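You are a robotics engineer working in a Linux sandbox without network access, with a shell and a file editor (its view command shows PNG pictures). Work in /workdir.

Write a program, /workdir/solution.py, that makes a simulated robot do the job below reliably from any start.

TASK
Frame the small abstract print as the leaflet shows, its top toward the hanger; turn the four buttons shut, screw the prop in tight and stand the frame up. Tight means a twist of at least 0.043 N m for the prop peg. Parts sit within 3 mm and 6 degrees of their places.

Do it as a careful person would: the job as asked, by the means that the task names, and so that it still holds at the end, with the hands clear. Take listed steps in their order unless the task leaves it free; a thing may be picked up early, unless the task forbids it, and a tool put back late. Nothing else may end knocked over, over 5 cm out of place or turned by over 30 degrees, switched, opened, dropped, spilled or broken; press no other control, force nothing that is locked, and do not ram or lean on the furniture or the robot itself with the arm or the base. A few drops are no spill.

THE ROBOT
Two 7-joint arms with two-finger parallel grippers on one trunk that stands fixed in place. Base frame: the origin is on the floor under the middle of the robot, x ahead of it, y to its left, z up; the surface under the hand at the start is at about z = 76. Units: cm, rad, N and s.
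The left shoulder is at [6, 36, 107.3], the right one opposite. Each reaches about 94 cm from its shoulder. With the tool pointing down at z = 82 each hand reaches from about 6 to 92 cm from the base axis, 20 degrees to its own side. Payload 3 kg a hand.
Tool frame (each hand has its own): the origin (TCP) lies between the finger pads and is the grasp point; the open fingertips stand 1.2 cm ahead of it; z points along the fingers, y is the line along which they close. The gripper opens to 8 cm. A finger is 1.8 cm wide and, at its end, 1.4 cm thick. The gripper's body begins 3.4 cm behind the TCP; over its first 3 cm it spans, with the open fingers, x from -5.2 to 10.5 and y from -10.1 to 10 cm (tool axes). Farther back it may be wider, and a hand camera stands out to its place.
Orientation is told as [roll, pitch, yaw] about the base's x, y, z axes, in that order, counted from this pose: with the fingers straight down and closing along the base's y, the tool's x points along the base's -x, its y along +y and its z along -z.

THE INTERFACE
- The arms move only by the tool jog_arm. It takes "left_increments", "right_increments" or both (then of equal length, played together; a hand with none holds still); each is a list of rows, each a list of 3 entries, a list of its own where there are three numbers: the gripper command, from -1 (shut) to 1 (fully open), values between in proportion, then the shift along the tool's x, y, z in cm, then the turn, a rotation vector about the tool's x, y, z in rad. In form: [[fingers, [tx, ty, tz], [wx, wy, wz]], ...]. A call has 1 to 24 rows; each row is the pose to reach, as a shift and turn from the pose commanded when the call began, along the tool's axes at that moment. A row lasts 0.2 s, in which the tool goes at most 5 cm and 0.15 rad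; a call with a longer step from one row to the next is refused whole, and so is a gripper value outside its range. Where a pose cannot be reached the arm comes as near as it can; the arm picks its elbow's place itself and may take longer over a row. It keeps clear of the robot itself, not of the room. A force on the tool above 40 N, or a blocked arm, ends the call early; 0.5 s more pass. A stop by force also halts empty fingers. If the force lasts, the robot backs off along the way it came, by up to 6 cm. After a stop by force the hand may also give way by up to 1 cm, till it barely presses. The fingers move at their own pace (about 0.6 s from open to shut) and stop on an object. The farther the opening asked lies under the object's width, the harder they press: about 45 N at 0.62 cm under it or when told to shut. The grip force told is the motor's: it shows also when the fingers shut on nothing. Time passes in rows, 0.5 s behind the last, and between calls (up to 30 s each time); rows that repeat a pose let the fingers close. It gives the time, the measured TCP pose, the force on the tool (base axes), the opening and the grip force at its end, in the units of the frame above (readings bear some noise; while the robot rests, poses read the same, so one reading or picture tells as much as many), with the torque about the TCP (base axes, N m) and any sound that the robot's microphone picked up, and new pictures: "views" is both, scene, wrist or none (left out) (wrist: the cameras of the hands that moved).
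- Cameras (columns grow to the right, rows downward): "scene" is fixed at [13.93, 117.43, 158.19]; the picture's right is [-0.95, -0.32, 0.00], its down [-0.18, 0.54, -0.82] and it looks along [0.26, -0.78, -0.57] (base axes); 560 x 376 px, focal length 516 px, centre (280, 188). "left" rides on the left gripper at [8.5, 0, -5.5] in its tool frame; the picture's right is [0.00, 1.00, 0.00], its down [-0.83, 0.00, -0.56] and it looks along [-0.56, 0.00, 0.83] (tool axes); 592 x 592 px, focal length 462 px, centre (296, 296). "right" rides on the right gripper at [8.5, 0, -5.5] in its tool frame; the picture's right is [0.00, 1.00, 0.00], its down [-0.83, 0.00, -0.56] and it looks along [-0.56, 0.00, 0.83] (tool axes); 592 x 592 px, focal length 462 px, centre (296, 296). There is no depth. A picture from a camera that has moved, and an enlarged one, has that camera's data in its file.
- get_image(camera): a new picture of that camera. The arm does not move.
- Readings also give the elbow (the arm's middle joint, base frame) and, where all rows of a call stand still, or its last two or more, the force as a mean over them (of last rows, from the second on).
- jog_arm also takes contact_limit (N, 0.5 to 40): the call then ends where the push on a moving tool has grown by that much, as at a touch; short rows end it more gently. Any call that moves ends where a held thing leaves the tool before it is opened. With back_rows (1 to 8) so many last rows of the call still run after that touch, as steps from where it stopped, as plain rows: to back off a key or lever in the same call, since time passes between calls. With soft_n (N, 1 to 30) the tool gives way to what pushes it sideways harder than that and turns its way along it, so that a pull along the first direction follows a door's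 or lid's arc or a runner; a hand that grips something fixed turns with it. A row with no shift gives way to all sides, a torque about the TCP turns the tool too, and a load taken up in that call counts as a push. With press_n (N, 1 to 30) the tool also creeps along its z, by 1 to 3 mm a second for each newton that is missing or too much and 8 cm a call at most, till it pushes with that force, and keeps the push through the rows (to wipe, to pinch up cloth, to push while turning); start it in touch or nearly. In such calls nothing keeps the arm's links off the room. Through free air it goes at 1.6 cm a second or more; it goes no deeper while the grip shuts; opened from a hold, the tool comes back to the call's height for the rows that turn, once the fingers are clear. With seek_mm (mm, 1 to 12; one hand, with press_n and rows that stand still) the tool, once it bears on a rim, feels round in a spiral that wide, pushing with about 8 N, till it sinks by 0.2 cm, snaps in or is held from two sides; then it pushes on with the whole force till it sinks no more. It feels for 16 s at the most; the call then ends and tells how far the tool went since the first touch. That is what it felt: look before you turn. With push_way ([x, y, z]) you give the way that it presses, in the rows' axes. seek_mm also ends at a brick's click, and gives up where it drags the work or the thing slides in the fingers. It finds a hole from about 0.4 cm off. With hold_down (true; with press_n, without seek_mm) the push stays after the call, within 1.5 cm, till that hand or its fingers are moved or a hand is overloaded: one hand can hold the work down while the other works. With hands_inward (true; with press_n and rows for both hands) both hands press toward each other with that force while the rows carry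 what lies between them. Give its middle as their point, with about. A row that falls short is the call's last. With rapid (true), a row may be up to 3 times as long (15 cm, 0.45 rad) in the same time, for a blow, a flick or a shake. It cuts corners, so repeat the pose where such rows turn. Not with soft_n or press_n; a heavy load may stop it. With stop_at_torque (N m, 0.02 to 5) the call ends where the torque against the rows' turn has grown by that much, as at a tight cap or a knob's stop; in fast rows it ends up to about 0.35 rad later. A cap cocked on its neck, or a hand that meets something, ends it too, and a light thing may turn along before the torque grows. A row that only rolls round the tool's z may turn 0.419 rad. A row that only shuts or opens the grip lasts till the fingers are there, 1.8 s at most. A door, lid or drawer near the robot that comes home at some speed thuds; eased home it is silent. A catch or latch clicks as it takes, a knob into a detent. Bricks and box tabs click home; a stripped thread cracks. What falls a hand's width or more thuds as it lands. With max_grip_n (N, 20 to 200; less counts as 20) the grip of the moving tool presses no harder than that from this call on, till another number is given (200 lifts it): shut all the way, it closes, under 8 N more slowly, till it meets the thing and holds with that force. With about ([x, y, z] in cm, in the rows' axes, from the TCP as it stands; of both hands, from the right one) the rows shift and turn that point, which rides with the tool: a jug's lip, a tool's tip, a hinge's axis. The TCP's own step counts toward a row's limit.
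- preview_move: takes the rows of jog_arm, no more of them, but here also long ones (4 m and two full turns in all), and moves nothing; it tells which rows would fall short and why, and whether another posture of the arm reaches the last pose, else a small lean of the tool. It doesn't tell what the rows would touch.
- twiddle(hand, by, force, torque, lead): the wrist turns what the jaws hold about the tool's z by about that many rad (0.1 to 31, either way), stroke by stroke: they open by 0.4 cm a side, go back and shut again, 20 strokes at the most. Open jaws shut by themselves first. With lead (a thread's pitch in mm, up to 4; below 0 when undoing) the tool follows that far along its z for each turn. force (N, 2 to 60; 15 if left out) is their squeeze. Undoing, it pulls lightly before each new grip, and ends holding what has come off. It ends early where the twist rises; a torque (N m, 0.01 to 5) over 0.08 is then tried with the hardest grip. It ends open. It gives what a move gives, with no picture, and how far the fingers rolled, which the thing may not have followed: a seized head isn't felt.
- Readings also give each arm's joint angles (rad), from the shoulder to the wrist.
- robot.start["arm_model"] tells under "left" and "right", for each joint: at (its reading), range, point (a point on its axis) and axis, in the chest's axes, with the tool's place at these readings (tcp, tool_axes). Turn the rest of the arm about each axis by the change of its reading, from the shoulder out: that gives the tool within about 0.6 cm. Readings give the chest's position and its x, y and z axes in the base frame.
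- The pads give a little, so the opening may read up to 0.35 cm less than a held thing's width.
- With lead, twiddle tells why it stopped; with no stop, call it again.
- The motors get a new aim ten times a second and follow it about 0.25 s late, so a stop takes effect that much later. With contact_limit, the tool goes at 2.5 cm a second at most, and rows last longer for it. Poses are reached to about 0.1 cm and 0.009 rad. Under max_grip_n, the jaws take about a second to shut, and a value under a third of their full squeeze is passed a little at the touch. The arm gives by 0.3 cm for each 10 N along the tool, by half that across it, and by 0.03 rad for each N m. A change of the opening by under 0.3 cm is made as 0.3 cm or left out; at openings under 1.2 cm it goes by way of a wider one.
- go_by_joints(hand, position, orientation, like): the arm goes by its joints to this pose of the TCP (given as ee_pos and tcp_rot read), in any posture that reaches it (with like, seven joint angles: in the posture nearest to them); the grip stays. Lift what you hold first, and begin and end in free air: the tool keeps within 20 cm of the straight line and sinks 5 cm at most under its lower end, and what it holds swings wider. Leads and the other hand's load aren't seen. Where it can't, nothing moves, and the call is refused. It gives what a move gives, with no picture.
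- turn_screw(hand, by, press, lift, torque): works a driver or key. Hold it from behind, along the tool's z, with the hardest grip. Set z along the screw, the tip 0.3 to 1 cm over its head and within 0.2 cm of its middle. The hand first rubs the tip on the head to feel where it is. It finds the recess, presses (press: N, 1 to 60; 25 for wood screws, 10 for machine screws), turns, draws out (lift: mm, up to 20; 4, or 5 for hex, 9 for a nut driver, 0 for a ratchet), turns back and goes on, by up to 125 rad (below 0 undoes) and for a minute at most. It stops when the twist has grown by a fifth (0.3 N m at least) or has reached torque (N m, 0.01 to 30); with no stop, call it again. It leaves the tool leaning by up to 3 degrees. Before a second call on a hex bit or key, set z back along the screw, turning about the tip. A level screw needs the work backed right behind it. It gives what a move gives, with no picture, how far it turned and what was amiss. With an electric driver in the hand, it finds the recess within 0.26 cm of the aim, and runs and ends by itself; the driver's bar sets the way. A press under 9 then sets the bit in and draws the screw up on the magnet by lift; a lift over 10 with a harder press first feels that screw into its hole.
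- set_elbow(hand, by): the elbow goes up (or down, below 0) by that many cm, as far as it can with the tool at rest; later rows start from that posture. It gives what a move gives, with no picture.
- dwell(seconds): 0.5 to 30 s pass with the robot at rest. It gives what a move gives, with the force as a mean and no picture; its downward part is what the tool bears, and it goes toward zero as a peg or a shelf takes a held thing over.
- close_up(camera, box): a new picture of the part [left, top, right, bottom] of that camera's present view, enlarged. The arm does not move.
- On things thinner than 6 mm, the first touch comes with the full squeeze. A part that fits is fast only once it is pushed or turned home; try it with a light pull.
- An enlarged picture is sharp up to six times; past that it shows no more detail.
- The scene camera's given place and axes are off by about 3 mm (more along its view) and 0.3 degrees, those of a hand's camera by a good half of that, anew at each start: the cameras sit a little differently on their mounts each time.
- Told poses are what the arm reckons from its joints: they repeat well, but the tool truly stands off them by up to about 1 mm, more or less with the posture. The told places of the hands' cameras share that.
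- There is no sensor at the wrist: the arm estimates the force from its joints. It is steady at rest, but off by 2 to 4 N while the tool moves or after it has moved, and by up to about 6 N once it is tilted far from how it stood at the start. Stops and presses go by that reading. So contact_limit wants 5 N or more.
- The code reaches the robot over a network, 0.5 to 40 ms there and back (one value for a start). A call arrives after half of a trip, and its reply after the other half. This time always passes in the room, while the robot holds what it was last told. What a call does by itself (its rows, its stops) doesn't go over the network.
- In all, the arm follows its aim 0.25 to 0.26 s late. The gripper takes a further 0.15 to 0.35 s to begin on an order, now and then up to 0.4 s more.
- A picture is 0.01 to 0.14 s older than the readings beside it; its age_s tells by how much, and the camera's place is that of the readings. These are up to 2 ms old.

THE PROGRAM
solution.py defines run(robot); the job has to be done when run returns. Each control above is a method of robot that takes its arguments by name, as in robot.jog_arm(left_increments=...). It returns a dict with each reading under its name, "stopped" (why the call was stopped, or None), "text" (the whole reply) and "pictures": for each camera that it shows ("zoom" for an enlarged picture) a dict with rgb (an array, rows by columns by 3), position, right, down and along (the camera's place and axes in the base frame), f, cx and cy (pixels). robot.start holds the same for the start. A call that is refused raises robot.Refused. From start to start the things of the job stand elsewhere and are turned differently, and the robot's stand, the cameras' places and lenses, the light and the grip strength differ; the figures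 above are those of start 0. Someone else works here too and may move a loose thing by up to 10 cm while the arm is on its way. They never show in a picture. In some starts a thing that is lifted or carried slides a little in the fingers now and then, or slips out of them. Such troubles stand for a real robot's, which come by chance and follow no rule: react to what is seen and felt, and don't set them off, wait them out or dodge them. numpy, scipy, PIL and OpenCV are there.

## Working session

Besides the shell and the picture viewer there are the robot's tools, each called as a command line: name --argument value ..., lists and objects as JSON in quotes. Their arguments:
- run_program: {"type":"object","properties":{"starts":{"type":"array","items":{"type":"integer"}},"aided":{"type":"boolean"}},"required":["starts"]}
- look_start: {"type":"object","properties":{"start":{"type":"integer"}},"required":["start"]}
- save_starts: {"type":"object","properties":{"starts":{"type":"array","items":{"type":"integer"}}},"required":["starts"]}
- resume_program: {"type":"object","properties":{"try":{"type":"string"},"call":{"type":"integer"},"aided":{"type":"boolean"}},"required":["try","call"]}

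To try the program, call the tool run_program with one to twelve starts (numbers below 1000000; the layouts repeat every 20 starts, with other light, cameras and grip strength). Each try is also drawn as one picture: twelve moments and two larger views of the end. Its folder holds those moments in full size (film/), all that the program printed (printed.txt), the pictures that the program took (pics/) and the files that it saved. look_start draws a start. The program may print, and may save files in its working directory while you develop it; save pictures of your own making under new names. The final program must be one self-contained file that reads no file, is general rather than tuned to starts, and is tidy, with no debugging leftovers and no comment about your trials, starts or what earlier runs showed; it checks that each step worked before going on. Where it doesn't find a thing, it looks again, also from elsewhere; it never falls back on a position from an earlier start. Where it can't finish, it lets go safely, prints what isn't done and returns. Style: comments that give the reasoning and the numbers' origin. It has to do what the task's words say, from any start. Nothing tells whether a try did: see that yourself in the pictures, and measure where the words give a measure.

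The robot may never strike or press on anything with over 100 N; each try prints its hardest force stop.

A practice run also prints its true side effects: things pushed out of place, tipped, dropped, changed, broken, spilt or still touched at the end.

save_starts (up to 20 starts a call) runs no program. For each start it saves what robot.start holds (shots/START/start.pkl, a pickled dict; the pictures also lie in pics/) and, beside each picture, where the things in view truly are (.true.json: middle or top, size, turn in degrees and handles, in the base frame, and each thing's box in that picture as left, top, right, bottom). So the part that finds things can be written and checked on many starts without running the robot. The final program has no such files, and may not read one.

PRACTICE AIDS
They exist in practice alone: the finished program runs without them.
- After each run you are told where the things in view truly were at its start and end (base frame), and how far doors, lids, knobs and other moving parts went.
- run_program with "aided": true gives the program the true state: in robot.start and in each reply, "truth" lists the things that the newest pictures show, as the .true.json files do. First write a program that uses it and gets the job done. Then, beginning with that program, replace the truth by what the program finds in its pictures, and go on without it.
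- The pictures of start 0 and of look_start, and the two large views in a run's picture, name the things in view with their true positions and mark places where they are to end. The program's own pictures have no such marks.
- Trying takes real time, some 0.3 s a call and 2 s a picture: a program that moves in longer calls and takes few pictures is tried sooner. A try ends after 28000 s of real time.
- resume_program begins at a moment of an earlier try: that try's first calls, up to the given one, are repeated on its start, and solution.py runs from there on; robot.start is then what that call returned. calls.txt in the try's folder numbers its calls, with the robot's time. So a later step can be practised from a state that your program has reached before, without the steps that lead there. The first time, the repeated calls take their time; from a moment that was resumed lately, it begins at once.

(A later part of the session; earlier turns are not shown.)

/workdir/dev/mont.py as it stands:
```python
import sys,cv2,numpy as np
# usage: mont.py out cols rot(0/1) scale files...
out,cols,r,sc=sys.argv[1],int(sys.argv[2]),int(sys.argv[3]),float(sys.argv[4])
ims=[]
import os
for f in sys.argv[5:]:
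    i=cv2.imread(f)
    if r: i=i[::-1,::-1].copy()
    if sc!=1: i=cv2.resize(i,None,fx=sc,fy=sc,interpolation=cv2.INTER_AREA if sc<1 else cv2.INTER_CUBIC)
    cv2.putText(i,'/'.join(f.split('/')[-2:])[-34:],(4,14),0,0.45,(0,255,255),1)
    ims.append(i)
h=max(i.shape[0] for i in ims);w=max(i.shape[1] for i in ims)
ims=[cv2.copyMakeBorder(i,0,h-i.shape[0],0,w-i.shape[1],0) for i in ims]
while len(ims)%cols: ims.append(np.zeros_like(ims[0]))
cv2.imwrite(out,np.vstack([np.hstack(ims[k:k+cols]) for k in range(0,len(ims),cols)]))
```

```bash
cd /workdir; cat dev/sm.sh; cat dev/dbg.py; cat dev/pc.py; dev/sm.sh 051_start41 | head -150
```

```text
#!/bin/sh
# usage: sm.sh run  -> compact log
grep -vE ' pic |fit |sup ' /workdir/runs/$1/log.txt | sed 's/  */ /g' | cut -c1-${2:-150}


# ---- dev only
import pickle, sys, traceback
np.set_printoptions(precision=2,suppress=True,linewidth=200)
TRUTH={}; LOG=open('log.txt','w',buffering=1); NC=[0]; QMAX={}
def log(*a): print(*a,file=LOG)
SHORT={'small photo frame':'frame','small pane':'pane','window mount':'mount','small abstract print':'print','small backing board':'backing','prop peg':'peg','pane board':'paneB','print board':'printB'}
_call=Cell.call
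def _logged(self,name,**k):
    try: o=_call(self,name,**k)
    except Exception as e:
        log('   REFUSED',name,e); NOTE.append('REFUSED'); raise
    NC[0]+=1
    for l in o['text'].split('\n'):
        if any(w in l.lower() for w in ('sound','heard','thud','click','crack')): log('   ',l); NOTE.append('[%d %s]'%(NC[0],l[:60]))
    for t in o.get('truth',None) or []:
        old=TRUTH.get(t['name']); TRUTH[t['name']]=t
        if t['name'] in SHORT and (old is None or np.abs(np.subtract(old['centre'],t['centre'])).max()>0.15 or abs(old['yaw']-t['yaw'])>1):
            log('      T',SHORT[t['name']],t['centre'],t['yaw'],t['tilt'],t['foot_top_z'])
    f=sys._getframe(1); names=[]
    while f and len(names)<3:
        n=f.f_code.co_name
        if n not in('follow','move','go','jaws','_fl','w','look','picture','<lambda>','swing','run','_run'): names.append(n)
        if n=='run': break
        f=f.f_back
    h=k.get('hand') or k.get('camera') or ('left' if 'left_increments' in k else 'right')
    if name in('get_image','close_up'): log(NC[0],'pic',h,'<'.join(names))
    else:
        r=lambda key:o[h+'_'+key]
        log(NC[0],h[0],name[:3],'<'.join(names[:2]),np.array(r('ee_pos')),'F',np.array(r('ft_force')),'w',r('opening'),'q',np.round(r('joint angles'),1).tolist(),o.get('stopped') or '')
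    if name=='twiddle': log('   ',[l for l in o['text'].split('\n') if not l.startswith(('left_','right_','chest','clock','picture'))])
    if o.get('stopped') and not set(names)&{'feel','screw_in_peg'}: print(NC[0],'STOP',names[:2],o['stopped'][:80])
    return o
Cell.call=_logged
_follow=Hand.follow
def _fl(self,poses,*a,**k):
    r=_follow(self,poses,*a,**k)
    if r=='out of reach':
        t=self.cell.last['text']; m=[l for l in t.split('\n') if 'reach' in l or 'short' in l][:1]
        print(NC[0],'SHORT',self.name,poses[-1].p.round(1),self.pose.p.round(1),str(m)[55:200]); log('   SHORT',m)
    return r
Hand.follow=_fl
_fit=fit
def spy(owner,name,show):
    f=getattr(owner,name) if owner else globals()[name]
    def w(*a,**k):
        r=f(*a,**k); show(r,*a); return r
    setattr(owner,name,w) if owner else globals().__setitem__(name,w)
def ps(p): return '%s %.2f'%(p.p,math.degrees(p.yaw))
spy(None,'fit',lambda r,v,m,g,*a: log('    fit',m.__name__,ps(r[0]),'d',(g.inv()*r[0]).p,np.degrees(rotvec((g.inv()*r[0]).R)),r[1]))
spy(None,'best_supported',lambda r,*a: (log('    sup',ps(r[0]),r[1]),NOTE.append('tilt %.0f/%.2f'%(math.degrees(math.acos(r[0].R[2,2])),r[1]))))
NOTE=[]
spy(Job,'feel',lambda r,*a: (log('    feel %.2f'%r),NOTE.append('%.2f'%r)))
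spy(Job,'peg_miss',lambda r,*a: (log('    pegmiss',r),NOTE.append('pm%.2f'%np.linalg.norm(r))))
spy(Job,'pinch_up',lambda r,*a: NOTE.append('pinch'+('' if r else ' FAILED')))
def _st(r,view,frame):
    p,h=_fit(view,full_frame_edges,frame,0); d=frame.inv()*p; log('    still',r,h,d.p,'%.2f'%math.degrees(d.yaw))
    if not r: NOTE.append('MOVED')
spy(None,'still_there',_st)
def _lu(r,self,hand,m,place,held):
    d=(held.inv()*r[0]); NOTE.append('slid(%.2f %.2f %.1f)'%(d.p[0],d.p[1],math.degrees(d.yaw)) if np.abs(d.p[:2]).max()>0.2 or abs(d.yaw)>0.015 else '')
spy(Job,'line_up',_lu)
spy(Job,'turn_button',lambda r,self,*a: NOTE.append('b%.0f'%math.degrees(self.frame.yaw)))
_run=run
def run(robot):
    try: _run(robot)
    except Exception: print(traceback.format_exc()[-900:])
    print(' '.join(NOTE))
import sys,glob,subprocess
# usage: pc.py cols scale run:call run:call ...
def pics(run): return [f for f in sorted(glob.glob(f'/workdir/runs/{run}/pics/*.png')) if not f.split('/')[-1].startswith('000')]
def bycall(run):
    calls=[int(l.split()[0]) for l in open(f'/workdir/runs/{run}/log.txt') if ' pic ' in l[:9]]
    return dict(zip(calls,pics(run)))
fs=[bycall(a.split(':')[0])[int(a.split(':')[1])] for a in sys.argv[3:]]
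subprocess.run(['python3','/workdir/dev/mont.py','/tmp/m.png',sys.argv[1],'0',sys.argv[2]]+fs)
 T frame [43.1, 6.0, 77.1] 80.0 0 [76.0, 78.3]
 T pane [36.3, 40.7, 78.7] -88.0 0 [78.6, 78.9]
 T mount [36.9, 24.7, 78.7] -88.0 0 [78.6, 78.9]
 T print [37.0, -13.8, 78.8] -89.0 0 [78.6, 79.0]
 T backing [37.3, -29.8, 79.3] 91.0 0 [78.6, 80.0]
 T peg [49.8, -21.6, 80.8] -89.0 2 [76.7, 85.0]
 T paneB [36.6, 32.7, 77.3] -88.0 0 [76.0, 78.6]
1 r jog unwind<park [ 34.93 -35.97 116.63] F [ 2. 0.5 -0.5] w 8.01 q [0.1, -0.7, -0.0, 2.4, -0.0, 1.6, 0.0] 
2 r go_ unwind<park [ 34.96 -36. 116.68] F [-0.2 1.1 0.8] w 8.01 q [-0.1, -0.7, 0.1, 2.4, 0.0, 1.7, -0.1] 
3 r jog park<survey [ 34.94 -50.02 116.62] F [1. 0.9 0.6] w 8.01 q [-0.2, -0.6, -0.1, 2.4, -0.1, 1.6, -0.3] 
4 l jog unwind<park [ 34.89 12.02 116.71] F [ 0.6 0.5 -1.9] w 8.01 q [0.3, -0.5, 0.3, 2.3, 0.2, 1.6, 0.5] 
5 l go_ unwind<park [ 34.98 12. 116.61] F [ 0. 0.5 -2.4] w 8.01 q [0.0, -0.5, 0.5, 2.2, 0.3, 1.6, 0.4] 
6 l jog park<survey [ 34.9 49.99 116.68] F [ 0.8 0.1 -0.1] w 8.01 q [-0.2, -0.6, -0.1, 2.4, -0.1, 1.6, -0.3] 
7 l jog find<survey [ 39.09 9.93 120.82] F [-0.1 0.5 -0.2] w 8.01 q [0.0, -0.4, 0.5, 2.0, 0.3, 1.6, 0.5] 
9 l jog unwind<park [ 34.93 11.94 116.7 ] F [ 1.6 0.5 -1.4] w 8.01 q [0.0, -0.5, 0.5, 2.2, 0.3, 1.6, 0.4] 
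10 l go_ unwind<park [ 34.94 11.95 116.69] F [ 1.3 0.9 -1.4] w 8.01 q [0.0, -0.5, 0.5, 2.2, 0.3, 1.6, 0.4] 
11 l jog park<survey [ 34.91 49.98 116.68] F [ 1. 1. -0.3] w 8.01 q [-0.2, -0.6, -0.1, 2.4, -0.2, 1.6, -0.3] 
 T printB [39.7, -21.7, 77.6] -89.0 0 [76.0, 79.3]
12 r jog find<survey [ 31.68 -14.89 119.6 ] F [ 1.6 -0.5 -1.2] w 8.01 q [0.0, -0.6, 0.4, 2.2, 0.3, 1.8, 0.4] 
14 r jog find<survey [ 29.57 -14.89 118.56] F [ 0. 0.5 -0.4] w 8.01 q [0.0, -0.5, 0.4, 2.2, 0.4, 2.0, 0.4] 
16 r jog unwind<park [ 35.01 -36.03 116.63] F [-0.3 1.8 -0.1] w 8.01 q [-0.1, -0.7, 0.1, 2.4, 0.0, 1.6, -0.1] 
17 r go_ unwind<park [ 35.01 -36.03 116.63] F [ 1. -0.5 0.5] w 8.01 q [-0.1, -0.7, 0.1, 2.4, 0.0, 1.6, -0.1] 
18 r jog park<survey [ 35.04 -49.89 116.73] F [-0.2 0.3 0.6] w 8.01 q [-0.2, -0.6, -0.1, 2.4, -0.2, 1.6, -0.3] 
19 l jog find<survey [ 31.77 25.08 119.72] F [1. 1.3 0.2] w 8.01 q [-0.1, -0.7, 0.3, 2.3, 0.2, 1.9, 0.1] 
21 l jog unwind<park [ 34.94 12.05 116.64] F [-0.2 1.9 0.2] w 8.01 q [-0.0, -0.5, 0.5, 2.2, 0.3, 1.6, 0.4] 
22 l go_ unwind<park [ 34.93 12. 116.68] F [-0.3 1.4 -0.4] w 8.01 q [-0.0, -0.5, 0.5, 2.2, 0.3, 1.6, 0.4] 
23 l jog park<survey [ 34.96 50.05 116.67] F [ 0.2 1.1 -0.3] w 8.01 q [-0.3, -0.6, -0.1, 2.4, -0.1, 1.6, -0.3] 
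24 r jog find<calibrate [ 32.78 6.03 120.49] F [-0.9 0.8 0.3] w 8.01 q [0.1, -0.1, 0.8, 1.8, 0.3, 1.6, 0.8] 
26 r jog look_down<calibrate [ 45.5 5.99 103.97] F [ 0.4 -1. 2.1] w 8.01 q [0.1, 0.5, 0.7, 1.6, 0.1, 1.5, 0.8] 
28 r jog calibrate<survey [ 41.48 14.95 102.92] F [-0.9 -0.6 -0.4] w 8.01 q [1.8, 0.4, -1.0, 1.9, 0.4, 1.0, 2.1] 
30 r jog calibrate<survey [ 34. 6.01 102.86] F [0.9 1.4 1.8] w 8.01 q [1.8, -0.1, -0.8, 2.2, 0.0, 1.0, 1.0] 
32 r jog calibrate<survey [ 41.48 -2.91 102.94] F [-1.4 -1.2 1.5] w 8.01 q [1.9, -0.2, -1.1, 2.3, -0.3, 1.1, -0.4] 
34 r jog unwind<park [ 34.94 -36.02 116.62] F [-2.1 0.6 0.5] w 8.01 q [1.0, -1.0, -0.7, 2.4, -0.4, 1.8, 0.6] 
35 r go_ unwind<park [ 35.03 -36. 116.61] F [ 0.9 -0.9 0.6] w 8.01 q [-0.1, -0.7, 0.1, 2.4, 0.0, 1.6, -0.1] 
36 r jog park<calibrate [ 35. -50.06 116.64] F [-1.5 2.4 0.3] w 8.01 q [-0.2, -0.6, -0.1, 2.4, -0.1, 1.6, -0.3] 
37 l jog find<calibrate [ 32.72 6.16 120.45] F [ 0.7 0.2 -0.6] w 8.01 q [0.0, -0.5, 0.6, 2.1, 0.4, 1.7, 0.5] 
39 l jog look_down<calibrate [ 45.56 6.18 103.94] F [-1.1 1. -1.8] w 8.01 q [-0.0, 0.2, 0.6, 1.9, 0.2, 1.5, 0.5] 
41 l jog calibrate<survey [ 41.47 -2.73 102.92] F [ 1.1 -0.3 -0.1] w 8.01 q [-0.2, -0.1, 1.0, 2.3, 0.2, 0.9, 2.1] 
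43 l jog calibrate<survey [ 33.97 6.21 102.92] F [0.4 0.2 0.4] w 8.01 q [0.1, -0.4, 0.7, 2.5, 0.4, 1.1, 0.5] 
45 l jog calibrate<survey [ 41.47 15.05 102.92] F [ 1.2 1. -0.9] w 8.01 q [0.2, -0.3, 0.4, 2.5, 0.1, 1.0, -0.9] 
47 l jog unwind<park [ 35. 11.96 116.65] F [ 0.5 1.1 -0.8] w 8.01 q [-0.0, -0.5, 0.5, 2.2, 0.3, 1.6, 0.4] 
48 l go_ unwind<park [ 34.97 12.01 116.66] F [ 0.4 1. -0.9] w 8.01 q [-0.0, -0.5, 0.5, 2.2, 0.3, 1.6, 0.4] 
49 l jog park<calibrate [ 34.9 50.03 116.68] F [ 0.5 0.7 -0.2] w 8.01 q [-0.2, -0.6, -0.1, 2.4, -0.1, 1.6, -0.3] 
50 l jog look_down<measure [ 45.61 6.09 103.99] F [ 1.1 0.6 -1.4] w 8.01 q [0.1, 0.2, 0.4, 1.9, 0.2, 1.5, 0.5] 
52 l jog move_frame<place_frame [33.54 7.75 80.42] F [ 0.6 1.8 -0.8] w 3.04 q [0.3, 0.2, 0.4, 2.7, -0.4, 0.2, -0.7] 
53 l jog move_frame<place_frame [33.49 7.79 78.37] F [0. 1.2 0.6] w 3.04 q [0.4, 0.3, 0.3, 2.7, -0.5, 0.2, -0.6] 
54 l jog move_frame<place_frame [33.47 7.79 78.37] F [-1. 1.4 3. ] w 1.5 q [0.4, 0.3, 0.3, 2.7, -0.5, 0.2, -0.6] 
 T frame [43.1, 6.0, 77.4] 80.0 0 [76.2, 78.6]
55 l jog move_frame<place_frame [33.5 7.77 78.62] F [-0.5 0.8 -1.2] w 1.5 q [0.4, 0.3, 0.3, 2.7, -0.4, 0.2, -0.6] 
 T frame [48.9, 5.4, 77.5] 90.0 0 [76.3, 78.7]
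56 l jog move_frame<place_frame [39.08 5.51 78.7 ] F [-0.8 0.8 -1.2] w 1.5 q [0.4, 0.4, 0.3, 2.5, -0.4, 0.3, -0.6] 
 T frame [48.8, 5.4, 77.2] 90.0 0 [76.0, 78.4]
57 l jog move_frame<place_frame [39.05 5.55 78.4 ] F [ 0.1 1.2 -0.8] w 1.5 q [0.4, 0.4, 0.3, 2.5, -0.4, 0.3, -0.5] 
58 l jog move_frame<place_frame [39.06 5.54 78.38] F [0.1 0.8 0.6] w 3.01 q [0.4, 0.4, 0.3, 2.5, -0.4, 0.3, -0.5] 
59 l jog move_frame<place_frame [39.07 5.51 88.32] F [-0.3 0.6 -0.3] w 3.01 q [0.2, 0.1, 0.5, 2.6, -0.1, 0.5, -0.8] 
60 l jog look_down<measure [ 51.29 5.53 103.99] F [-0.4 1.3 -1.1] w 3.01 q [0.2, 0.3, 0.3, 1.7, 0.2, 1.6, 0.5] 
62 l jog unwind<pick_by_edge [ 34.92 12.06 116.63] F [ 0.4 1.5 -1.7] w 3.01 q [0.2, -0.5, 0.3, 2.3, 0.3, 1.6, 0.5] 
63 l go_ unwind<pick_by_edge [ 34.94 11.98 116.68] F [ 0.4 1.1 -1.1] w 3.01 q [0.0, -0.5, 0.5, 2.2, 0.3, 1.6, 0.4] 
64 l jog look_down<measure [ 33.84 31.56 105.28] F [-0.7 -0.1 -1.3] w 3.01 q [-0.1, -0.6, 0.4, 2.6, -0.0, 1.5, 0.2] 
66 l jog pinch_up<pick_by_edge [35.91 48.05 81.79] F [1.4 0.7 1.1] w 3.01 q [-0.1, 0.1, -0.4, 2.7, 0.8, 0.8, -1.2] 
67 l jog pinch_up<pick_by_edge [36.01 46.35 79.22] F [ 0. -0.4 0.6] w 3.01 q [-0.1, 0.2, -0.4, 2.7, 0.9, 0.8, -1.3] 
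68 l jog pinch_up<pick_by_edge [36.05 46.38 79.5 ] F [ 0. -0.3 8.7] w 1.85 q [-0.1, 0.2, -0.4, 2.7, 0.9, 0.8, -1.3] 
 T pane [36.3, 40.2, 80.9] -88.0 25 [78.0, 83.7]
69 l jog pinch_up<pick_by_edge [36.02 45.8 83.79] F [-1. -3. 3.3] w 0.63 q [-0.1, 0.1, -0.4, 2.7, 0.8, 1.0, -1.2] 
 T pane [36.3, 39.4, 82.0] -88.0 42 [77.7, 86.4]
70 l jog pinch_up<pick_by_edge [36.13 44.22 86.33] F [0. 0. 0.4] w 0.24 q [-0.2, 0.1, -0.4, 2.7, 0.8, 1.1, -1.2] 
 T pane [36.3, 39.4, 87.0] -88.0 42 [82.7, 91.4]
71 l jog pinch_up<pick_by_edge [36.13 44.24 91.29] F [-0.9 -0.6 -0.3] w 0.24 q [-0.2, -0.1, -0.4, 2.7, 0.7, 1.2, -1.1] 
72 r jog measure<measure_frame [ 48.84 -11.08 101.19] F [ 2.1 0.6 -2.2] w 8.01 q [0.0, -0.1, 0.2, 2.5, 1.5, 1.1, 0.8] 
 T pane [48.6, 3.7, 86.8] -90.0 43 [82.4, 91.2]
74 l jog offer_up<lay_in [48.65 8.86 91.56] F [-0.1 1. -1. ] w 0.21 q [0.4, 0.1, 0.1, 2.5, 1.4, 0.8, -0.8] 
 still True [1. 1. 1. 1.] [-0.01 -0.03 -0. ] 0.03
 T pane [48.8, 4.1, 83.0] -90.0 42 [78.6, 87.4]
76 l jog line_up<offer_up [48.84 9.28 87.76] F [-0.7 0.2 -1.4] w 0.21 q [0.3, 0.2, 0.1, 2.4, 1.5, 0.8, -0.9] 
 still True [1. 1. 1. 1.] [-0.01 -0.01 0. ] 0.07
 T pane [48.8, 3.7, 81.4] -90.0 42 [77.0, 85.8]
78 l jog lay_in<put_pane [48.83 8.91 86.14] F [-0.4 0.4 -1.2] w 0.21 q [0.3, 0.3, 0.1, 2.4, 1.5, 0.7, -0.9] 
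 T pane [48.8, 3.9, 81.1] -90.0 40 [77.0, 85.3]
79 l jog lay_in<put_pane [48.83 8.91 86.14] F [-0.5 0.4 -0.7] w 1.5 q [0.3, 0.3, 0.1, 2.4, 1.5, 0.7, -0.9] 
 T frame [48.8, 5.0, 77.1] 90.0 0 [76.0, 78.3]
 T pane [48.8, 5.0, 77.1] -90.0 0 [77.0, 77.3]
80 l jog lay_in<put_pane [48.82 9.09 81. ] F [-0.3 0.6 1.8] w 5.46 q [0.6, 0.4, 0.0, 2.4, 1.0, 0.4, -0.4] 
81 l jog lay_in<put_pane [48.82 10.06 81.02] F [0.2 0.7 0.7] w 5.46 q [0.6, 0.4, 0.0, 2.4, 1.0, 0.4, -0.4] 
82 l jog lay_in<put_pane [48.83 10.11 85.02] F [ 0.6 -0.4 0.1] w 5.46 q [0.6, 0.2, -0.1, 2.4, 0.9, 0.4, -0.3] 
83 l jog feel<settle [53.17 5.47 80.02] F [0.2 0.9 0.7] w 7.56 q [0.9, 0.5, -0.3, 2.2, 0.3, 0.5, 0.3] 
84 l jog feel<settle [53.19 5.45 78.48] F [-0.7 -0.6 2.6] w 7.56 q [0.9, 0.6, -0.3, 2.1, 0.4, 0.5, 0.3] 
 feel 0.03
85 l jog feel<settle [44.21 5.48 80.04] F [-0.2 -1.4 0. ] w 7.56 q [1.0, 0.4, -0.3, 2.4, 0.3, 0.4, 0.4] 
86 l jog feel<settle [44.23 5.51 78.48] F [ 0. -0.4 0.6] w 7.56 q [1.0, 0.4, -0.3, 2.4, 0.3, 0.3, 0.4] stopped in row 19 (left hand): the force on the
 feel 0.03
87 l jog settle<put_pane [44.17 5.54 88.46] F [-0.3 0.8 0.3] w 7.56 q [1.1, 0.2, -0.4, 2.4, 0.1, 0.6, 0.6] 
88 l jog unwind<put_mount [ 34.95 12.03 116.67] F [ 0.2 0.4 -1.2] w 7.56 q [1.1, -0.5, -0.4, 2.3, -0.0, 1.5, 0.7] 
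89 l go_ unwind<put_mount [ 34.97 11.98 116.64] F [0.2 0. 1.1] w 7.56 q [0.0, -0.5, 0.5, 2.2, 0.3, 1.6, 0.4] 
90 l jog look_down<measure [ 39.32 24.84 103.94] F [-0.4 0.6 0.4] w 7.56 q [-0.1, -0.2, 0.3, 2.4, 0.2, 1.5, 0.1] 
92 l jog put_mount [37.37 30.31 81.16] F [-0.9 1.1 0.8] w 3.15 q [-0.2, 0.0, 0.4, 2.9, 0.0, 0.2, 0.2] 
93 l jog put_mount [37.38 30.34 79.63] F [-0.1 -0.1 0.8] w 3.15 q [-0.2, 0.1, 0.3, 2.9, -0.1, 0.2, 0.3] 
94 l jog put_mount [37.38 30.36 79.61] F [0.3 0. 0.8] w 1.65 q [-0.2, 0.1, 0.3, 2.9, -0.1, 0.2, 0.3] 
 T mount [36.9, 24.8, 84.8] -88.0 0 [84.6, 84.9]
95 l jog put_mount [37.33 30.33 85.64] F [-0.2 0. -1.4] w 1.65 q [-0.1, -0.2, 0.4, 2.9, 0.2, 0.4, 0.1] 
96 r jog measure<measure_frame [ 48.62 -10.98 101.18] F [ 3.9 0.7 -1. ] w 8.01 q [0.0, -0.1, 0.2, 2.5, 1.5, 1.1, 0.8] 
 T mount [48.7, 5.4, 84.4] -90.0 9 [83.2, 85.5]
98 l jog offer_up<put_mount [49.38 10.66 86.09] F [ 0.2 0.1 -0.1] w 1.65 q [-0.1, 0.3, 0.6, 2.3, -0.4, 0.8, 0.9] 
 still True [0.5 0.25 0.7 1. ] [ 0.02 -0.01 0. ] -0.03
 T mount [48.8, 5.2, 79.8] -90.0 10 [78.6, 81.0]
100 l jog line_up<offer_up [49.49 10.51 81.59] F [0.5 1.4 0.6] w 1.65 q [-0.0, 0.5, 0.5, 2.3, -0.6, 0.7, 1.0] 
 still True [1. 1. 0. 1.] [ 0.01 -0.01 -0. ] 0.03
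 T mount [48.8, 4.8, 78.2] -90.0 7 [77.3, 79.2]
102 l jog put_mount [49.51 10.1 79.71] F [-1.2 0.5 -0.7] w 1.65 q [-0.0, 0.5, 0.5, 2.3, -0.6, 0.6, 1.0] 
 T mount [48.8, 4.8, 77.4] -90.0 0 [77.3, 77.6]
103 l jog put_mount [49.51 10.1 79.71] F [-1.1 0.5 -0.5] w 3.15 q [-0.0, 0.5, 0.5, 2.3, -0.6, 0.6, 1.0] 
104 l jog put_mount [49.54 10.17 82.74] F [ 0.9 -0.6 -0.5] w 3.15 q [-0.1, 0.4, 0.6, 2.3, -0.5, 0.7, 0.9] 
105 l jog feel<settle [53.19 5.06 80.03] F [-0.8 0.3 0.1] w 7.56 q [0.0, 0.6, 0.5, 2.1, -0.6, 0.6, 1.0] 
106 l jog feel<settle [53.24 5.11 78.79] F [-0.6 1.2 1.1] w 7.56 q [0.0, 0.6, 0.5, 2.1, -0.6, 0.6, 1.0] 
 feel 0.04
107 l jog feel<settle [44.12 5.1 80.04] F [0.3 0.1 1.1] w 7.56 q [0.0, 0.5, 0.6, 2.4, -0.6, 0.4, 1.1] 
108 l jog feel<settle [44.23 5.11 78.77] F [1.1 1.3 2.3] w 7.56 q [0.1, 0.5, 0.5, 2.4, -0.6, 0.4, 1.1] 
 feel 0.02
109 l jog settle<put_mount [44.2 5.15 88.64] F [0.2 0.3 0.5] w 7.56 q [-0.1, 0.2, 0.8, 2.4, -0.3, 0.6, 0.9] 
110 r jog unwind<park [ 35.04 -36.02 116.74] F [0.9 1.2 0.3] w 8.01 q [-0.0, -0.7, 0.0, 2.4, 0.0, 1.6, -0.0] 
111 r go_ unwind<park [ 35.02 -36.02 116.69] F [3. 0.7 0.9] w 8.01 q [-0.1, -0.7, 0.1, 2.4, 0.0, 1.6, -0.0] 
112 r jog park<put_print [ 35.03 -49.89 116.64] F [0.9 0.6 0. ] w 8.01 q [-0.2, -0.6, -0.1, 2.4, -0.2, 1.6, -0.3] 
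113 l jog unwind<pick_by_edge [ 34.95 12.02 116.66] F [-0.7 1.2 -0.9] w 7.56 q [-0.1, -0.6, 0.6, 2.2, 0.4, 1.6, 0.3] 
114 l go_ unwind<pick_by_edge [ 34.98 12.07 116.66] F [ 0.3 1.6 -1.1] w 7.56 q [0.0, -0.5, 0.5, 2.2, 0.3, 1.6, 0.4] 
115 l jog look_down<measure [ 39. -7.95 104.16] F [ 0.5 0.8 -0.3] w 7.56 q [0.1, 0.2, 0.7, 1.9, 0.4, 1.3, 0.6] 
117 l jog pinch_up<pick_by_edge [35.1 -8.25 97.21] F [0.5 1.5 0.2] w 3.18 q [0.2, 0.1, 0.8, 2.2, -0.1, 0.8, -0.5] 
118 l go_ pinch_up<pick_by_edge [35.09 -6.61 89.78] F [ 0.2 0.9 -0.2] w 3.18 q [-0.3, 0.4, 1.2, 2.6, 0.1, -0.1, -2.4] 
119 l jog pinch_up<pick_by_edge [35.06 -6.61 81.72] F [-0.3 -0.3 -0.1] w 3.18 q [0.0, 0.6, 0.8, 2.6, 0.0, -0.3, -2.5] 
120 l jog pinch_up<pick_by_edge [35.13 -8.25 79.21] F [-0.9 0.9 -0.6] w 3.18 q [0.1, 0.7, 0.7, 2.5, 0.0, -0.3, -2.5] 
 T print [37.1, -14.4, 78.8] -89.0 0 [78.6, 79.0]
121 l jog pinch_up<pick_by_edge [35.13 -8.31 79.55] F [-0.8 2.8 6. ] w 1.12 q [0.1, 0.7, 0.8, 2.5, 0.0, -0.3, -2.5] 
122 l jog pick_by_edge<put_print [35.15 -8.33 79.56] F [-1.3 1.2 0.3] w 3.04 q [0.1, 0.7, 0.8, 2.5, 0.0, -0.3, -2.5] 
123 l jog pick_by_edge<put_print [35.09 -6.59 81.67] F [-1.3 0.9 -0.1] w 3.04 q [0.0, 0.6, 0.8, 2.6, 0.0, -0.3, -2.5] 
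124 l jog pick_by_edge<put_print [35.02 -6.59 91.74] F [0.5 0.5 0.1] w 3.04 q [1.2, 0.1, -0.2, 2.3, 0.1, 0.7, -0.6] 
125 l jog unwind<pick_by_edge [ 34.96 12.04 116.69] F [0.8 0.4 0.2] w 3.04 q [1.0, -0.5, -0.3, 2.3, 0.0, 1.5, 0.7] 
126 l go_ unwind<pick_by_edge [ 34.95 11.99 116.66] F [-0.3 0.3 -0.3] w 3.04 q [0.0, -0.5, 0.5, 2.2, 0.3, 1.6, 0.4] 
127 l jog look_down<measure [ 39.51 -7.82 104.11] F [ 1.5 0.1 -0.4] w 3.04 q [0.1, 0.2, 0.7, 1.9, 0.4, 1.3, 0.6] 
129 l jog pinch_up<pick_by_edge [34.97 -9.01 97.24] F [ 0.1 0.3 -0.5] w 3.04 q [0.2, 0.1, 0.8, 2.2, -0.1, 0.8, -0.5] 
130 l go_ pinch_up<pick_by_edge [35.03 -7.32 89.77] F [0.9 0.4 0.7] w 3.04 q [-0.3, 0.4, 1.2, 2.6, 0.0, -0.1, -2.4] 
131 l jog pinch_up<pick_by_edge [34.99 -7.32 81.76] F [-0.5 1.6 1.1] w 3.04 q [0.0, 0.6, 0.8, 2.5, -0.0, -0.3, -2.5] 
132 l jog pinch_up<pick_by_edge [35.04 -8.9 79.26] F [1.1 0.8 2.2] w 3.04 q [0.2, 0.7, 0.7, 2.5, -0.0, -0.3, -2.5] 
 T print [37.2, -16.2, 78.8] -90.0 0 [78.6, 79.0]
133 l jog pinch_up<pick_by_edge [35.16 -8.91 79.53] F [0.9 1.2 8.8] w 0.0 q [0.1, 0.7, 0.7, 2.5, -0.0, -0.3, -2.5] 
134 l jog pick_by_edge<put_print [35.18 -8.84 79.63] F [-0.1 0.4 1.1] w 3.01 q [0.1, 0.7, 0.7, 2.5, -0.0, -0.3, -2.5] 
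135 l jog pick_by_edge<put_print [35.04 -7.33 81.74] F [-0.8 0.7 -0.3] w 3.01 q [0.0, 0.6, 0.8, 2.5, -0.0, -0.2, -2.4] 
136 l jog pick_by_edge<put_print [35.05 -7.31 91.78] F [-0.4 0.6 0.9] w 3.01 q [1.2, 0.2, -0.2, 2.3, 0.1, 0.7, -0.6] 
137 l jog unwind<pick_by_edge [ 34.94 12.04 116.65] F [-0.1 -0.2 -1.1] w 3.01 q [1.0, -0.5, -0.3, 2.3, 0.0, 1.5, 0.7] 
138 l go_ unwind<pick_by_edge [ 34.99 12.02 116.69] F [0.6 0.3 0.6] w 3.01 q [0.0, -0.5, 0.5, 2.2, 0.3, 1.6, 0.4] 
139 l jog look_down<measure [ 39.62 -8.54 104.19] F [ 0.7 0.7 -0.1] w 3.01 q [0.1, 0.2, 0.7, 1.9, 0.4, 1.3, 0.6] 
141 l jog find<measure [ 31.94 -14.37 119.81] F [-0.5 1.5 -0.5] w 7.94 q [0.3, 0.2, 0.7, 1.6, 0.2, 1.6, 1.1] 
143 l jog look_down<measure [ 39.67 -10.33 104.18] F [ 0.5 1.2 -0.7] w 7.94 q [0.1, 0.3, 0.7, 1.9, 0.4, 1.3, 0.6] 
```

```bash
cd /workdir; dev/sm.sh 051_start41 | sed -n 150,230p; grep -n "fit " runs/051_start41/log.txt | tail -14; ls runs/051_start41 runs/051_start41/pics | head -60
```

```text
143 l jog look_down<measure [ 39.67 -10.33 104.18] F [ 0.5 1.2 -0.7] w 7.94 q [0.1, 0.3, 0.7, 1.9, 0.4, 1.3, 0.6] 
145 l jog pinch_up<pick_by_edge [ 35.04 -11.32 97.22] F [-0.2 1. 0.6] w 2.97 q [0.2, 0.2, 0.8, 2.2, -0.2, 0.9, -0.4] 
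146 l go_ pinch_up<pick_by_edge [35.07 -9.64 89.73] F [ 0.9 1.3 -0.5] w 2.97 q [-0.1, 0.4, 1.1, 2.5, 0.0, -0.1, -2.3] 
147 l jog pinch_up<pick_by_edge [35. -9.67 81.71] F [-0.7 0.2 0. ] w 2.97 q [0.1, 0.6, 0.8, 2.5, -0.0, -0.2, -2.4] 
148 l jog pinch_up<pick_by_edge [ 35.09 -11.25 79.22] F [0.7 2. 0.7] w 2.97 q [0.2, 0.7, 0.7, 2.4, -0.0, -0.3, -2.4] 
 T print [37.3, -16.7, 79.0] -90.0 5 [78.2, 79.7]
149 l jog pinch_up<pick_by_edge [ 35.08 -11.34 79.86] F [-0.3 4.1 13.3] w 1.89 q [0.2, 0.7, 0.7, 2.4, -0.0, -0.3, -2.4] 
 T print [37.2, -16.8, 80.4] -89.0 35 [76.6, 84.1]
 T backing [37.4, -29.5, 79.3] 91.0 0 [78.6, 80.0]
 T peg [49.8, -21.6, 80.8] -90.0 7 [76.6, 85.0]
 T printB [39.7, -21.5, 77.6] -89.0 0 [76.0, 79.3]
150 l jog pinch_up<pick_by_edge [ 35.02 -11.87 83.89] F [ 0.1 -0.8 4.9] w 0.45 q [0.0, 0.7, 0.9, 2.5, -0.2, -0.4, -2.4] 
 T print [37.2, -18.0, 82.2] -89.0 42 [77.9, 86.6]
151 l jog pinch_up<pick_by_edge [ 35.06 -13.41 86.34] F [-0.5 1.2 -0.1] w 0.21 q [-0.1, 0.8, 1.0, 2.5, -0.2, -0.4, -2.4] 
 T print [37.3, -17.9, 87.2] -89.0 42 [82.9, 91.6]
152 l jog pinch_up<pick_by_edge [ 35.1 -13.42 91.33] F [-0.5 1.7 0.6] w 0.21 q [-0.2, 0.7, 1.1, 2.5, -0.2, -0.3, -2.3] 
 T print [35.1, -11.3, 95.9] -68.0 90 [89.5, 102.3]
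153 l jog turn_over<put_print [ 35.1 -13.42 102.05] F [-0.6 0.4 -0.6] w 0.21 q [0.7, 0.1, 0.3, 2.0, -0.1, 1.0, -0.5] 
 T print [31.4, 12.0, 111.3] -179.0 90 [103.0, 119.5]
154 l jog unwind<turn_over [ 34.96 12.03 116.7 ] F [ 1.5 0. -1.1] w 0.21 q [0.5, -0.5, 0.1, 2.3, 0.2, 1.5, 0.6] 
155 l go_ unwind<turn_over [ 34.94 11.99 116.65] F [ 0. 0.5 -0.3] w 0.21 q [0.0, -0.5, 0.5, 2.2, 0.3, 1.6, 0.4] 
 T print [37.9, 10.5, 102.0] -89.0 138 [97.6, 106.3]
156 l jog turn_over<put_print [ 40. 15.11 106.07] F [-0.8 1.6 0.6] w 0.21 q [0.2, -0.5, 0.1, 2.7, 1.1, 1.0, -0.4] 
157 r jog measure<measure_frame [ 48.62 -11.43 101.21] F [ 2.7 1.3 -1.3] w 8.01 q [0.0, -0.1, 0.2, 2.5, 1.5, 1.1, 0.8] 
 T print [48.9, 3.6, 87.9] -87.0 138 [83.3, 92.6]
159 l jog offer_up<lay_in [50.76 8.38 92.25] F [-0.2 -0.5 0.8] w 0.21 q [0.2, 0.2, 0.2, 2.4, 1.3, 0.7, -0.7] 
 still True [0.25 0.38 0. 1. ] [ 0.03 -0.02 -0. ] -0.20
 T print [48.8, 3.5, 83.1] -90.0 138 [78.7, 87.4]
161 l jog line_up<offer_up [50.94 8.25 87.32] F [-0.7 0. -0.5] w 0.21 q [0.2, 0.3, 0.2, 2.3, 1.4, 0.7, -0.8] 
 still True [0.62 0.62 0. 1. ] [ 0.02 -0.02 -0. ] -0.17
 T print [48.8, 3.3, 81.9] -90.0 138 [77.6, 86.3]
163 l jog lay_in<put_print [50.98 8.07 86.19] F [-0.5 0.2 -0.3] w 0.21 q [0.2, 0.3, 0.2, 2.3, 1.4, 0.7, -0.8] 
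 T print [48.8, 3.5, 81.7] -90.0 141 [77.5, 85.8]
164 l jog lay_in<put_print [50.98 8.07 86.19] F [-0.5 0.2 -0.1] w 1.5 q [0.2, 0.3, 0.2, 2.3, 1.4, 0.7, -0.8] 
 T frame [48.9, 5.2, 77.1] 91.0 0 [76.0, 78.3]
 T pane [48.9, 5.2, 77.1] -89.0 0 [77.0, 77.3]
 T mount [48.9, 5.1, 77.4] -89.0 0 [77.2, 77.5]
 T print [48.9, 5.0, 79.2] -89.0 166 [77.5, 80.8]
165 l jog lay_in<put_print [51.03 8.58 81.27] F [-2.2 -2.6 7.4] w 5.46 q [0.5, 0.4, 0.1, 2.3, 0.9, 0.3, -0.3] 
 T frame [49.2, 6.2, 77.1] 94.0 0 [76.0, 78.3]
 T pane [49.2, 6.2, 77.1] -86.0 0 [77.0, 77.3]
 T mount [49.2, 6.2, 77.4] -86.0 0 [77.2, 77.5]
 T print [49.2, 6.0, 79.2] -86.0 166 [77.5, 80.8]
166 l jog lay_in<put_print [50.97 9.69 81.09] F [-1.1 -1.1 4.3] w 5.49 q [0.5, 0.4, 0.1, 2.3, 0.9, 0.4, -0.3] 
 T print [49.2, 6.4, 77.7] -86.0 180 [77.6, 77.9]
167 l jog lay_in<put_print [50.96 9.75 84.93] F [-0.1 2.3 -1.4] w 5.49 q [0.5, 0.3, 0.0, 2.4, 0.8, 0.4, -0.2] 
168 l jog feel<settle [53.15 5.02 80.02] F [-0.6 0.5 -0.4] w 7.59 q [0.9, 0.5, -0.3, 2.1, 0.3, 0.5, 0.4] 
169 l jog feel<settle [53.17 5. 79.39] F [ 0.7 -0.4 -1.3] w 7.59 q [0.8, 0.5, -0.2, 2.1, 0.3, 0.5, 0.4] stopped in row 13 (left hand): the force on th
 feel 0.34
 T frame [49.5, 6.3, 77.1] 94.0 0 [76.0, 78.3]
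 T pane [49.5, 6.2, 77.1] -86.0 0 [76.9, 77.2]
 T mount [49.4, 6.2, 77.4] -86.0 0 [77.2, 77.5]
170 l jog settle<put_print [53.29 5.06 79.32] F [ 1.6 -2.6 5.2] w 7.63 q [0.8, 0.5, -0.2, 2.1, 0.3, 0.5, 0.4] 
 T pane [49.3, 6.4, 77.1] -86.0 0 [77.0, 77.3]
171 l jog feel<settle [53.17 5.02 79.63] F [0.3 0.7 0.4] w 7.59 q [0.8, 0.5, -0.2, 2.1, 0.3, 0.5, 0.4] 
172 l jog feel<settle [53.18 4.88 79.37] F [-0.2 0.4 0. ] w 7.59 q [0.8, 0.5, -0.2, 2.1, 0.3, 0.5, 0.4] stopped in row 11 (left hand): the force on th
 feel 0.32
 T print [49.5, 6.6, 77.7] -86.0 180 [77.5, 77.8]
173 l jog settle<put_print [53.28 4.97 79.37] F [ 1.2 -0.4 4.7] w 7.63 q [0.8, 0.5, -0.2, 2.1, 0.3, 0.5, 0.4] 
 T pane [49.4, 6.6, 77.1] -86.0 0 [77.0, 77.3]
 T print [49.3, 6.7, 77.7] -86.0 180 [77.6, 77.9]
174 l jog feel<settle [53.17 4.95 79.85] F [-0.4 0.1 -0.2] w 7.59 q [0.8, 0.5, -0.2, 2.1, 0.3, 0.5, 0.4] 
175 l jog feel<settle [53.2 4.97 79.39] F [-0.7 1.9 1.1] w 7.59 q [0.8, 0.5, -0.2, 2.1, 0.3, 0.5, 0.4] stopped in row 12 (left hand): the force on the
 feel 0.34
176 l jog settle<put_print [53.29 4.96 79.34] F [ 1.4 -2. 5. ] w 7.63 q [0.8, 0.5, -0.2, 2.1, 0.3, 0.5, 0.4] 
177 r jog let_go [ 48.65 -11.38 105.99] F [ 2.8 0.2 -1.5] w 8.01 q [0.0, -0.2, 0.2, 2.5, 1.4, 1.2, 0.9] 
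178 r jog unwind<park [ 34.99 -35.96 116.68] F [ 1. 1.9 -0.3] w 8.01 q [-0.0, -0.7, 0.0, 2.4, 0.0, 1.6, -0.0] 
179 r go_ unwind<park [ 34.95 -36.01 116.68] F [2. 0.2 0.8] w 8.01 q [-0.1, -0.7, 0.1, 2.4, 0.0, 1.6, -0.1] 
180 r jog park<let_go [ 34.98 -49.94 116.68] F [1. 0.4 1.2] w 8.01 q [-0.2, -0.6, -0.1, 2.4, -0.2, 1.6, -0.3] 
181 l jog let_go [ 53.25 4.84 105.74] F [1. 0.7 0.5] w 7.59 q [0.9, 0.1, -0.3, 2.0, 0.0, 1.1, 0.6] 
182 l jog unwind<park [ 34.9 11.72 116.51] F [ 0.8 -0.5 -0.9] w 7.59 q [0.9, -0.5, -0.3, 2.3, 0.0, 1.5, 0.7] 
183 l go_ unwind<park [ 35.04 11.99 116.67] F [1.5 0.8 0.1] w 7.59 q [0.0, -0.5, 0.5, 2.2, 0.3, 1.6, 0.4] 
184 l jog park<let_go [ 34.97 49.92 116.64] F [-0.1 0.7 0. ] w 7.59 q [-0.2, -0.6, -0.1, 2.4, -0.1, 1.6, -0.3] 
210:    fit cool_edges [ 37.09 -13.73  78.9 ] 0.99 d [0.49 0.11 0.  ] [ 0.   -0.   -0.03] [1. 1. 1. 1.]
224:    fit cool_edges [ 37.16 -14.43  78.9 ] 0.84 d [ 0.06 -0.7   0.  ] [ 0.   -0.   -0.15] [1. 1. 1. 1.]
238:    fit cool_edges [ 37.24 -15.74  78.9 ] 0.63 d [ 0.06 -1.31  0.  ] [ 0.   -0.   -0.21] [1.  1.  0.5 0. ]
241:    fit cool_edges [ 37.16 -16.25  79.18] 0.53 d [-0.03  0.18  0.28] [ 0.05 -0.06 -0.3 ] [1. 1. 1. 1.]
242:    fit cool_edges [ 37.12 -16.24  79.42] 0.51 d [-0.07  0.19 -0.08] [ 0.07  0.1  -0.33] [1. 1. 1. 1.]
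243:    fit cool_edges [ 37.19 -16.25  79.06] 0.51 d [-0.    0.18  0.76] [ 0.07 -0.06 -0.33] [1. 1. 1. 1.]
246:    fit cool_edges [ 37.24 -16.75  78.9 ] 0.78 d [ 0.08 -0.51  0.  ] [0.   0.   0.25] [1. 1. 0. 1.]
271:    fit frame_edges [48.67  4.98 78.2 ] -0.16 d [-0.02 -0.1  -0.  ] [-0.    0.    0.04] [1.  1.  0.9 1. ]
275:    fit plain_edges [48.75  3.56 88.06] 1.73 d [ 0.09  0.01 -0.02] [0.07 0.04 2.38] [1. 1. 1. 1.]
276:    fit plain_edges [48.75  3.56 88.06] 1.73 d [ 0.09  0.01 -0.02] [0.05 0.04 2.38] [1. 1. 1. 1.]
277:    fit full_frame_edges [48.69  4.96 78.2 ] -0.36 d [ 0.03 -0.02 -0.  ] [ 0.   0.  -0.2] [0.25 0.38 0.   1.  ]
282:    fit plain_edges [48.64  3.48 83.21] 0.04 d [-0.01  0.   -0.01] [-0.12  0.16  0.04] [1. 1. 1. 1.]
283:    fit plain_edges [48.64  3.48 83.21] 0.03 d [-0.01  0.   -0.01] [-0.12  0.15  0.04] [1. 1. 1. 1.]
284:    fit full_frame_edges [48.68  4.96 78.2 ] -0.33 d [ 0.02 -0.02 -0.  ] [ 0.    0.   -0.17] [0.62 0.62 0.   1.  ]
runs/051_start41:
calls.txt
film
film.png
log.txt
pics
printed.txt
solution.py

runs/051_start41/pics:
000_left.json
000_left.png
000_right.json
000_right.png
000_scene.json
000_scene.png
010_left.json
010_left.png
016_right.json
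016_right.png
018_right.json
018_right.png
024_left.json
024_left.png
031_right.json
031_right.png
033_right.json
033_right.png
036_right.json
036_right.png
038_right.json
038_right.png
041_right.json
041_right.png
047_left.json
047_left.png
050_left.json
050_left.png
053_left.json
053_left.png
055_left.json
055_left.png
058_left.json
058_left.png
064_left.json
064_left.png
077_left.json
077_left.png
081_left.json
081_left.png
092_right.json
092_right.png
095_right.json
095_right.png
097_right.json
097_right.png
114_left.json
114_left.png
121_right.json
121_right.png
```

```bash
cd /workdir; for r in runs/04[5-9]_* runs/05*; do echo "$r $(grep -B1 -A1 'T print' $r/log.txt 2>/dev/null| head -1 | cut -c1-5) $(grep -m1 'T print' $r/log.txt 2>/dev/null) | $(grep -m1 'T pane' $r/log.txt 2>/dev/null) | $(grep pinch_up $r/log.txt 2>/dev/null | awk '{for(i=1;i<=NF;i++) if($i=="w") printf "%s ", $(i+1)}')"; done 2>/dev/null | sed 's/  */ /g' | cut -c1-260
```

```text
runs/045_start52 T print [31.0, -5.7, 93.0] -92.0 42 [88.7, 97.4] | T pane [44.1, 15.0, 77.1] -91.0 0 [77.0, 77.3] | 
runs/046_start39 | | 
runs/047_start52 | | 
runs/048_start52 | | 
runs/049_start52 | | 
runs/050_start52 | | 
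runs/051_start41 T print [37.0, -13.8, 78.8] -89.0 0 [78.6, 79.0] | T pane [36.3, 40.7, 78.7] -88.0 0 [78.6, 78.9] | 3.01 3.01 1.85 0.63 0.24 0.24 3.18 3.18 3.18 3.18 1.12 3.04 3.04 3.04 3.04 0.0 2.97 2.97 2.97 2.97 1.89 0.45 0.21 0.21 
runs/051_start42 T print [52.3, -4.7, 78.7] -95.0 0 [78.6, 78.9] | T pane [50.4, 51.7, 78.7] -89.0 0 [78.6, 78.9] | 3.0 3.0 2.05 0.7 0.25 0.25 3.05 3.05 3.05 3.05 1.93 0.62 0.2 0.2 
runs/051_start43 T print [57.2, -18.0, 78.7] -90.0 0 [78.6, 78.9] | T pane [57.3, 38.8, 78.7] -92.0 0 [78.6, 78.9] | 3.01 3.01 2.2 0.75 0.26 0.26 3.06 3.06 3.06 3.06 2.05 0.68 0.24 0.24 
runs/051_start44 T print [37.3, -18.6, 78.8] -89.0 0 [78.6, 79.0] | T pane [37.7, 37.0, 78.7] -89.0 0 [78.6, 78.9] | 3.0 3.0 2.01 0.68 0.23 0.23 3.04 3.04 3.04 3.04 1.9 0.61 0.23 0.23 
runs/051_start45 T print [46.3, 2.5, 78.7] -88.0 0 [78.6, 78.9] | T pane [46.1, 53.1, 78.7] -92.0 0 [78.6, 78.9] | 3.02 3.02 2.09 0.7 0.26 0.25 2.99 2.99 2.99 2.99 2.05 0.68 0.23 0.23 
runs/051_start53 T print [31.6, -12.6, 78.7] -90.0 0 [78.6, 78.9] | T pane [32.1, 48.4, 78.7] -91.0 0 [78.6, 78.9] | 3.02 3.02 1.96 0.67 0.25 0.22 3.08 3.08 3.08 3.08 1.82 0.62 0.2 0.2 
runs/051_start59 T print [36.5, -20.3, 78.7] -90.0 0 [78.6, 78.9] | T pane [37.2, 38.2, 78.7] -95.0 0 [78.6, 78.9] | 3.01 3.01 1.92 0.63 0.24 0.24 3.13 3.13 3.13 3.13 1.85 0.61 0.2 0.2 
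runs/051_start72 T print [31.0, -4.3, 78.7] -92.0 0 [78.6, 78.9] | T pane [32.2, 51.1, 78.7] -90.0 0 [78.6, 78.9] | 3.0 3.0 1.89 0.66 0.24 0.24 3.09 3.09 3.09 3.09 1.77 0.6 0.21 0.21 
```

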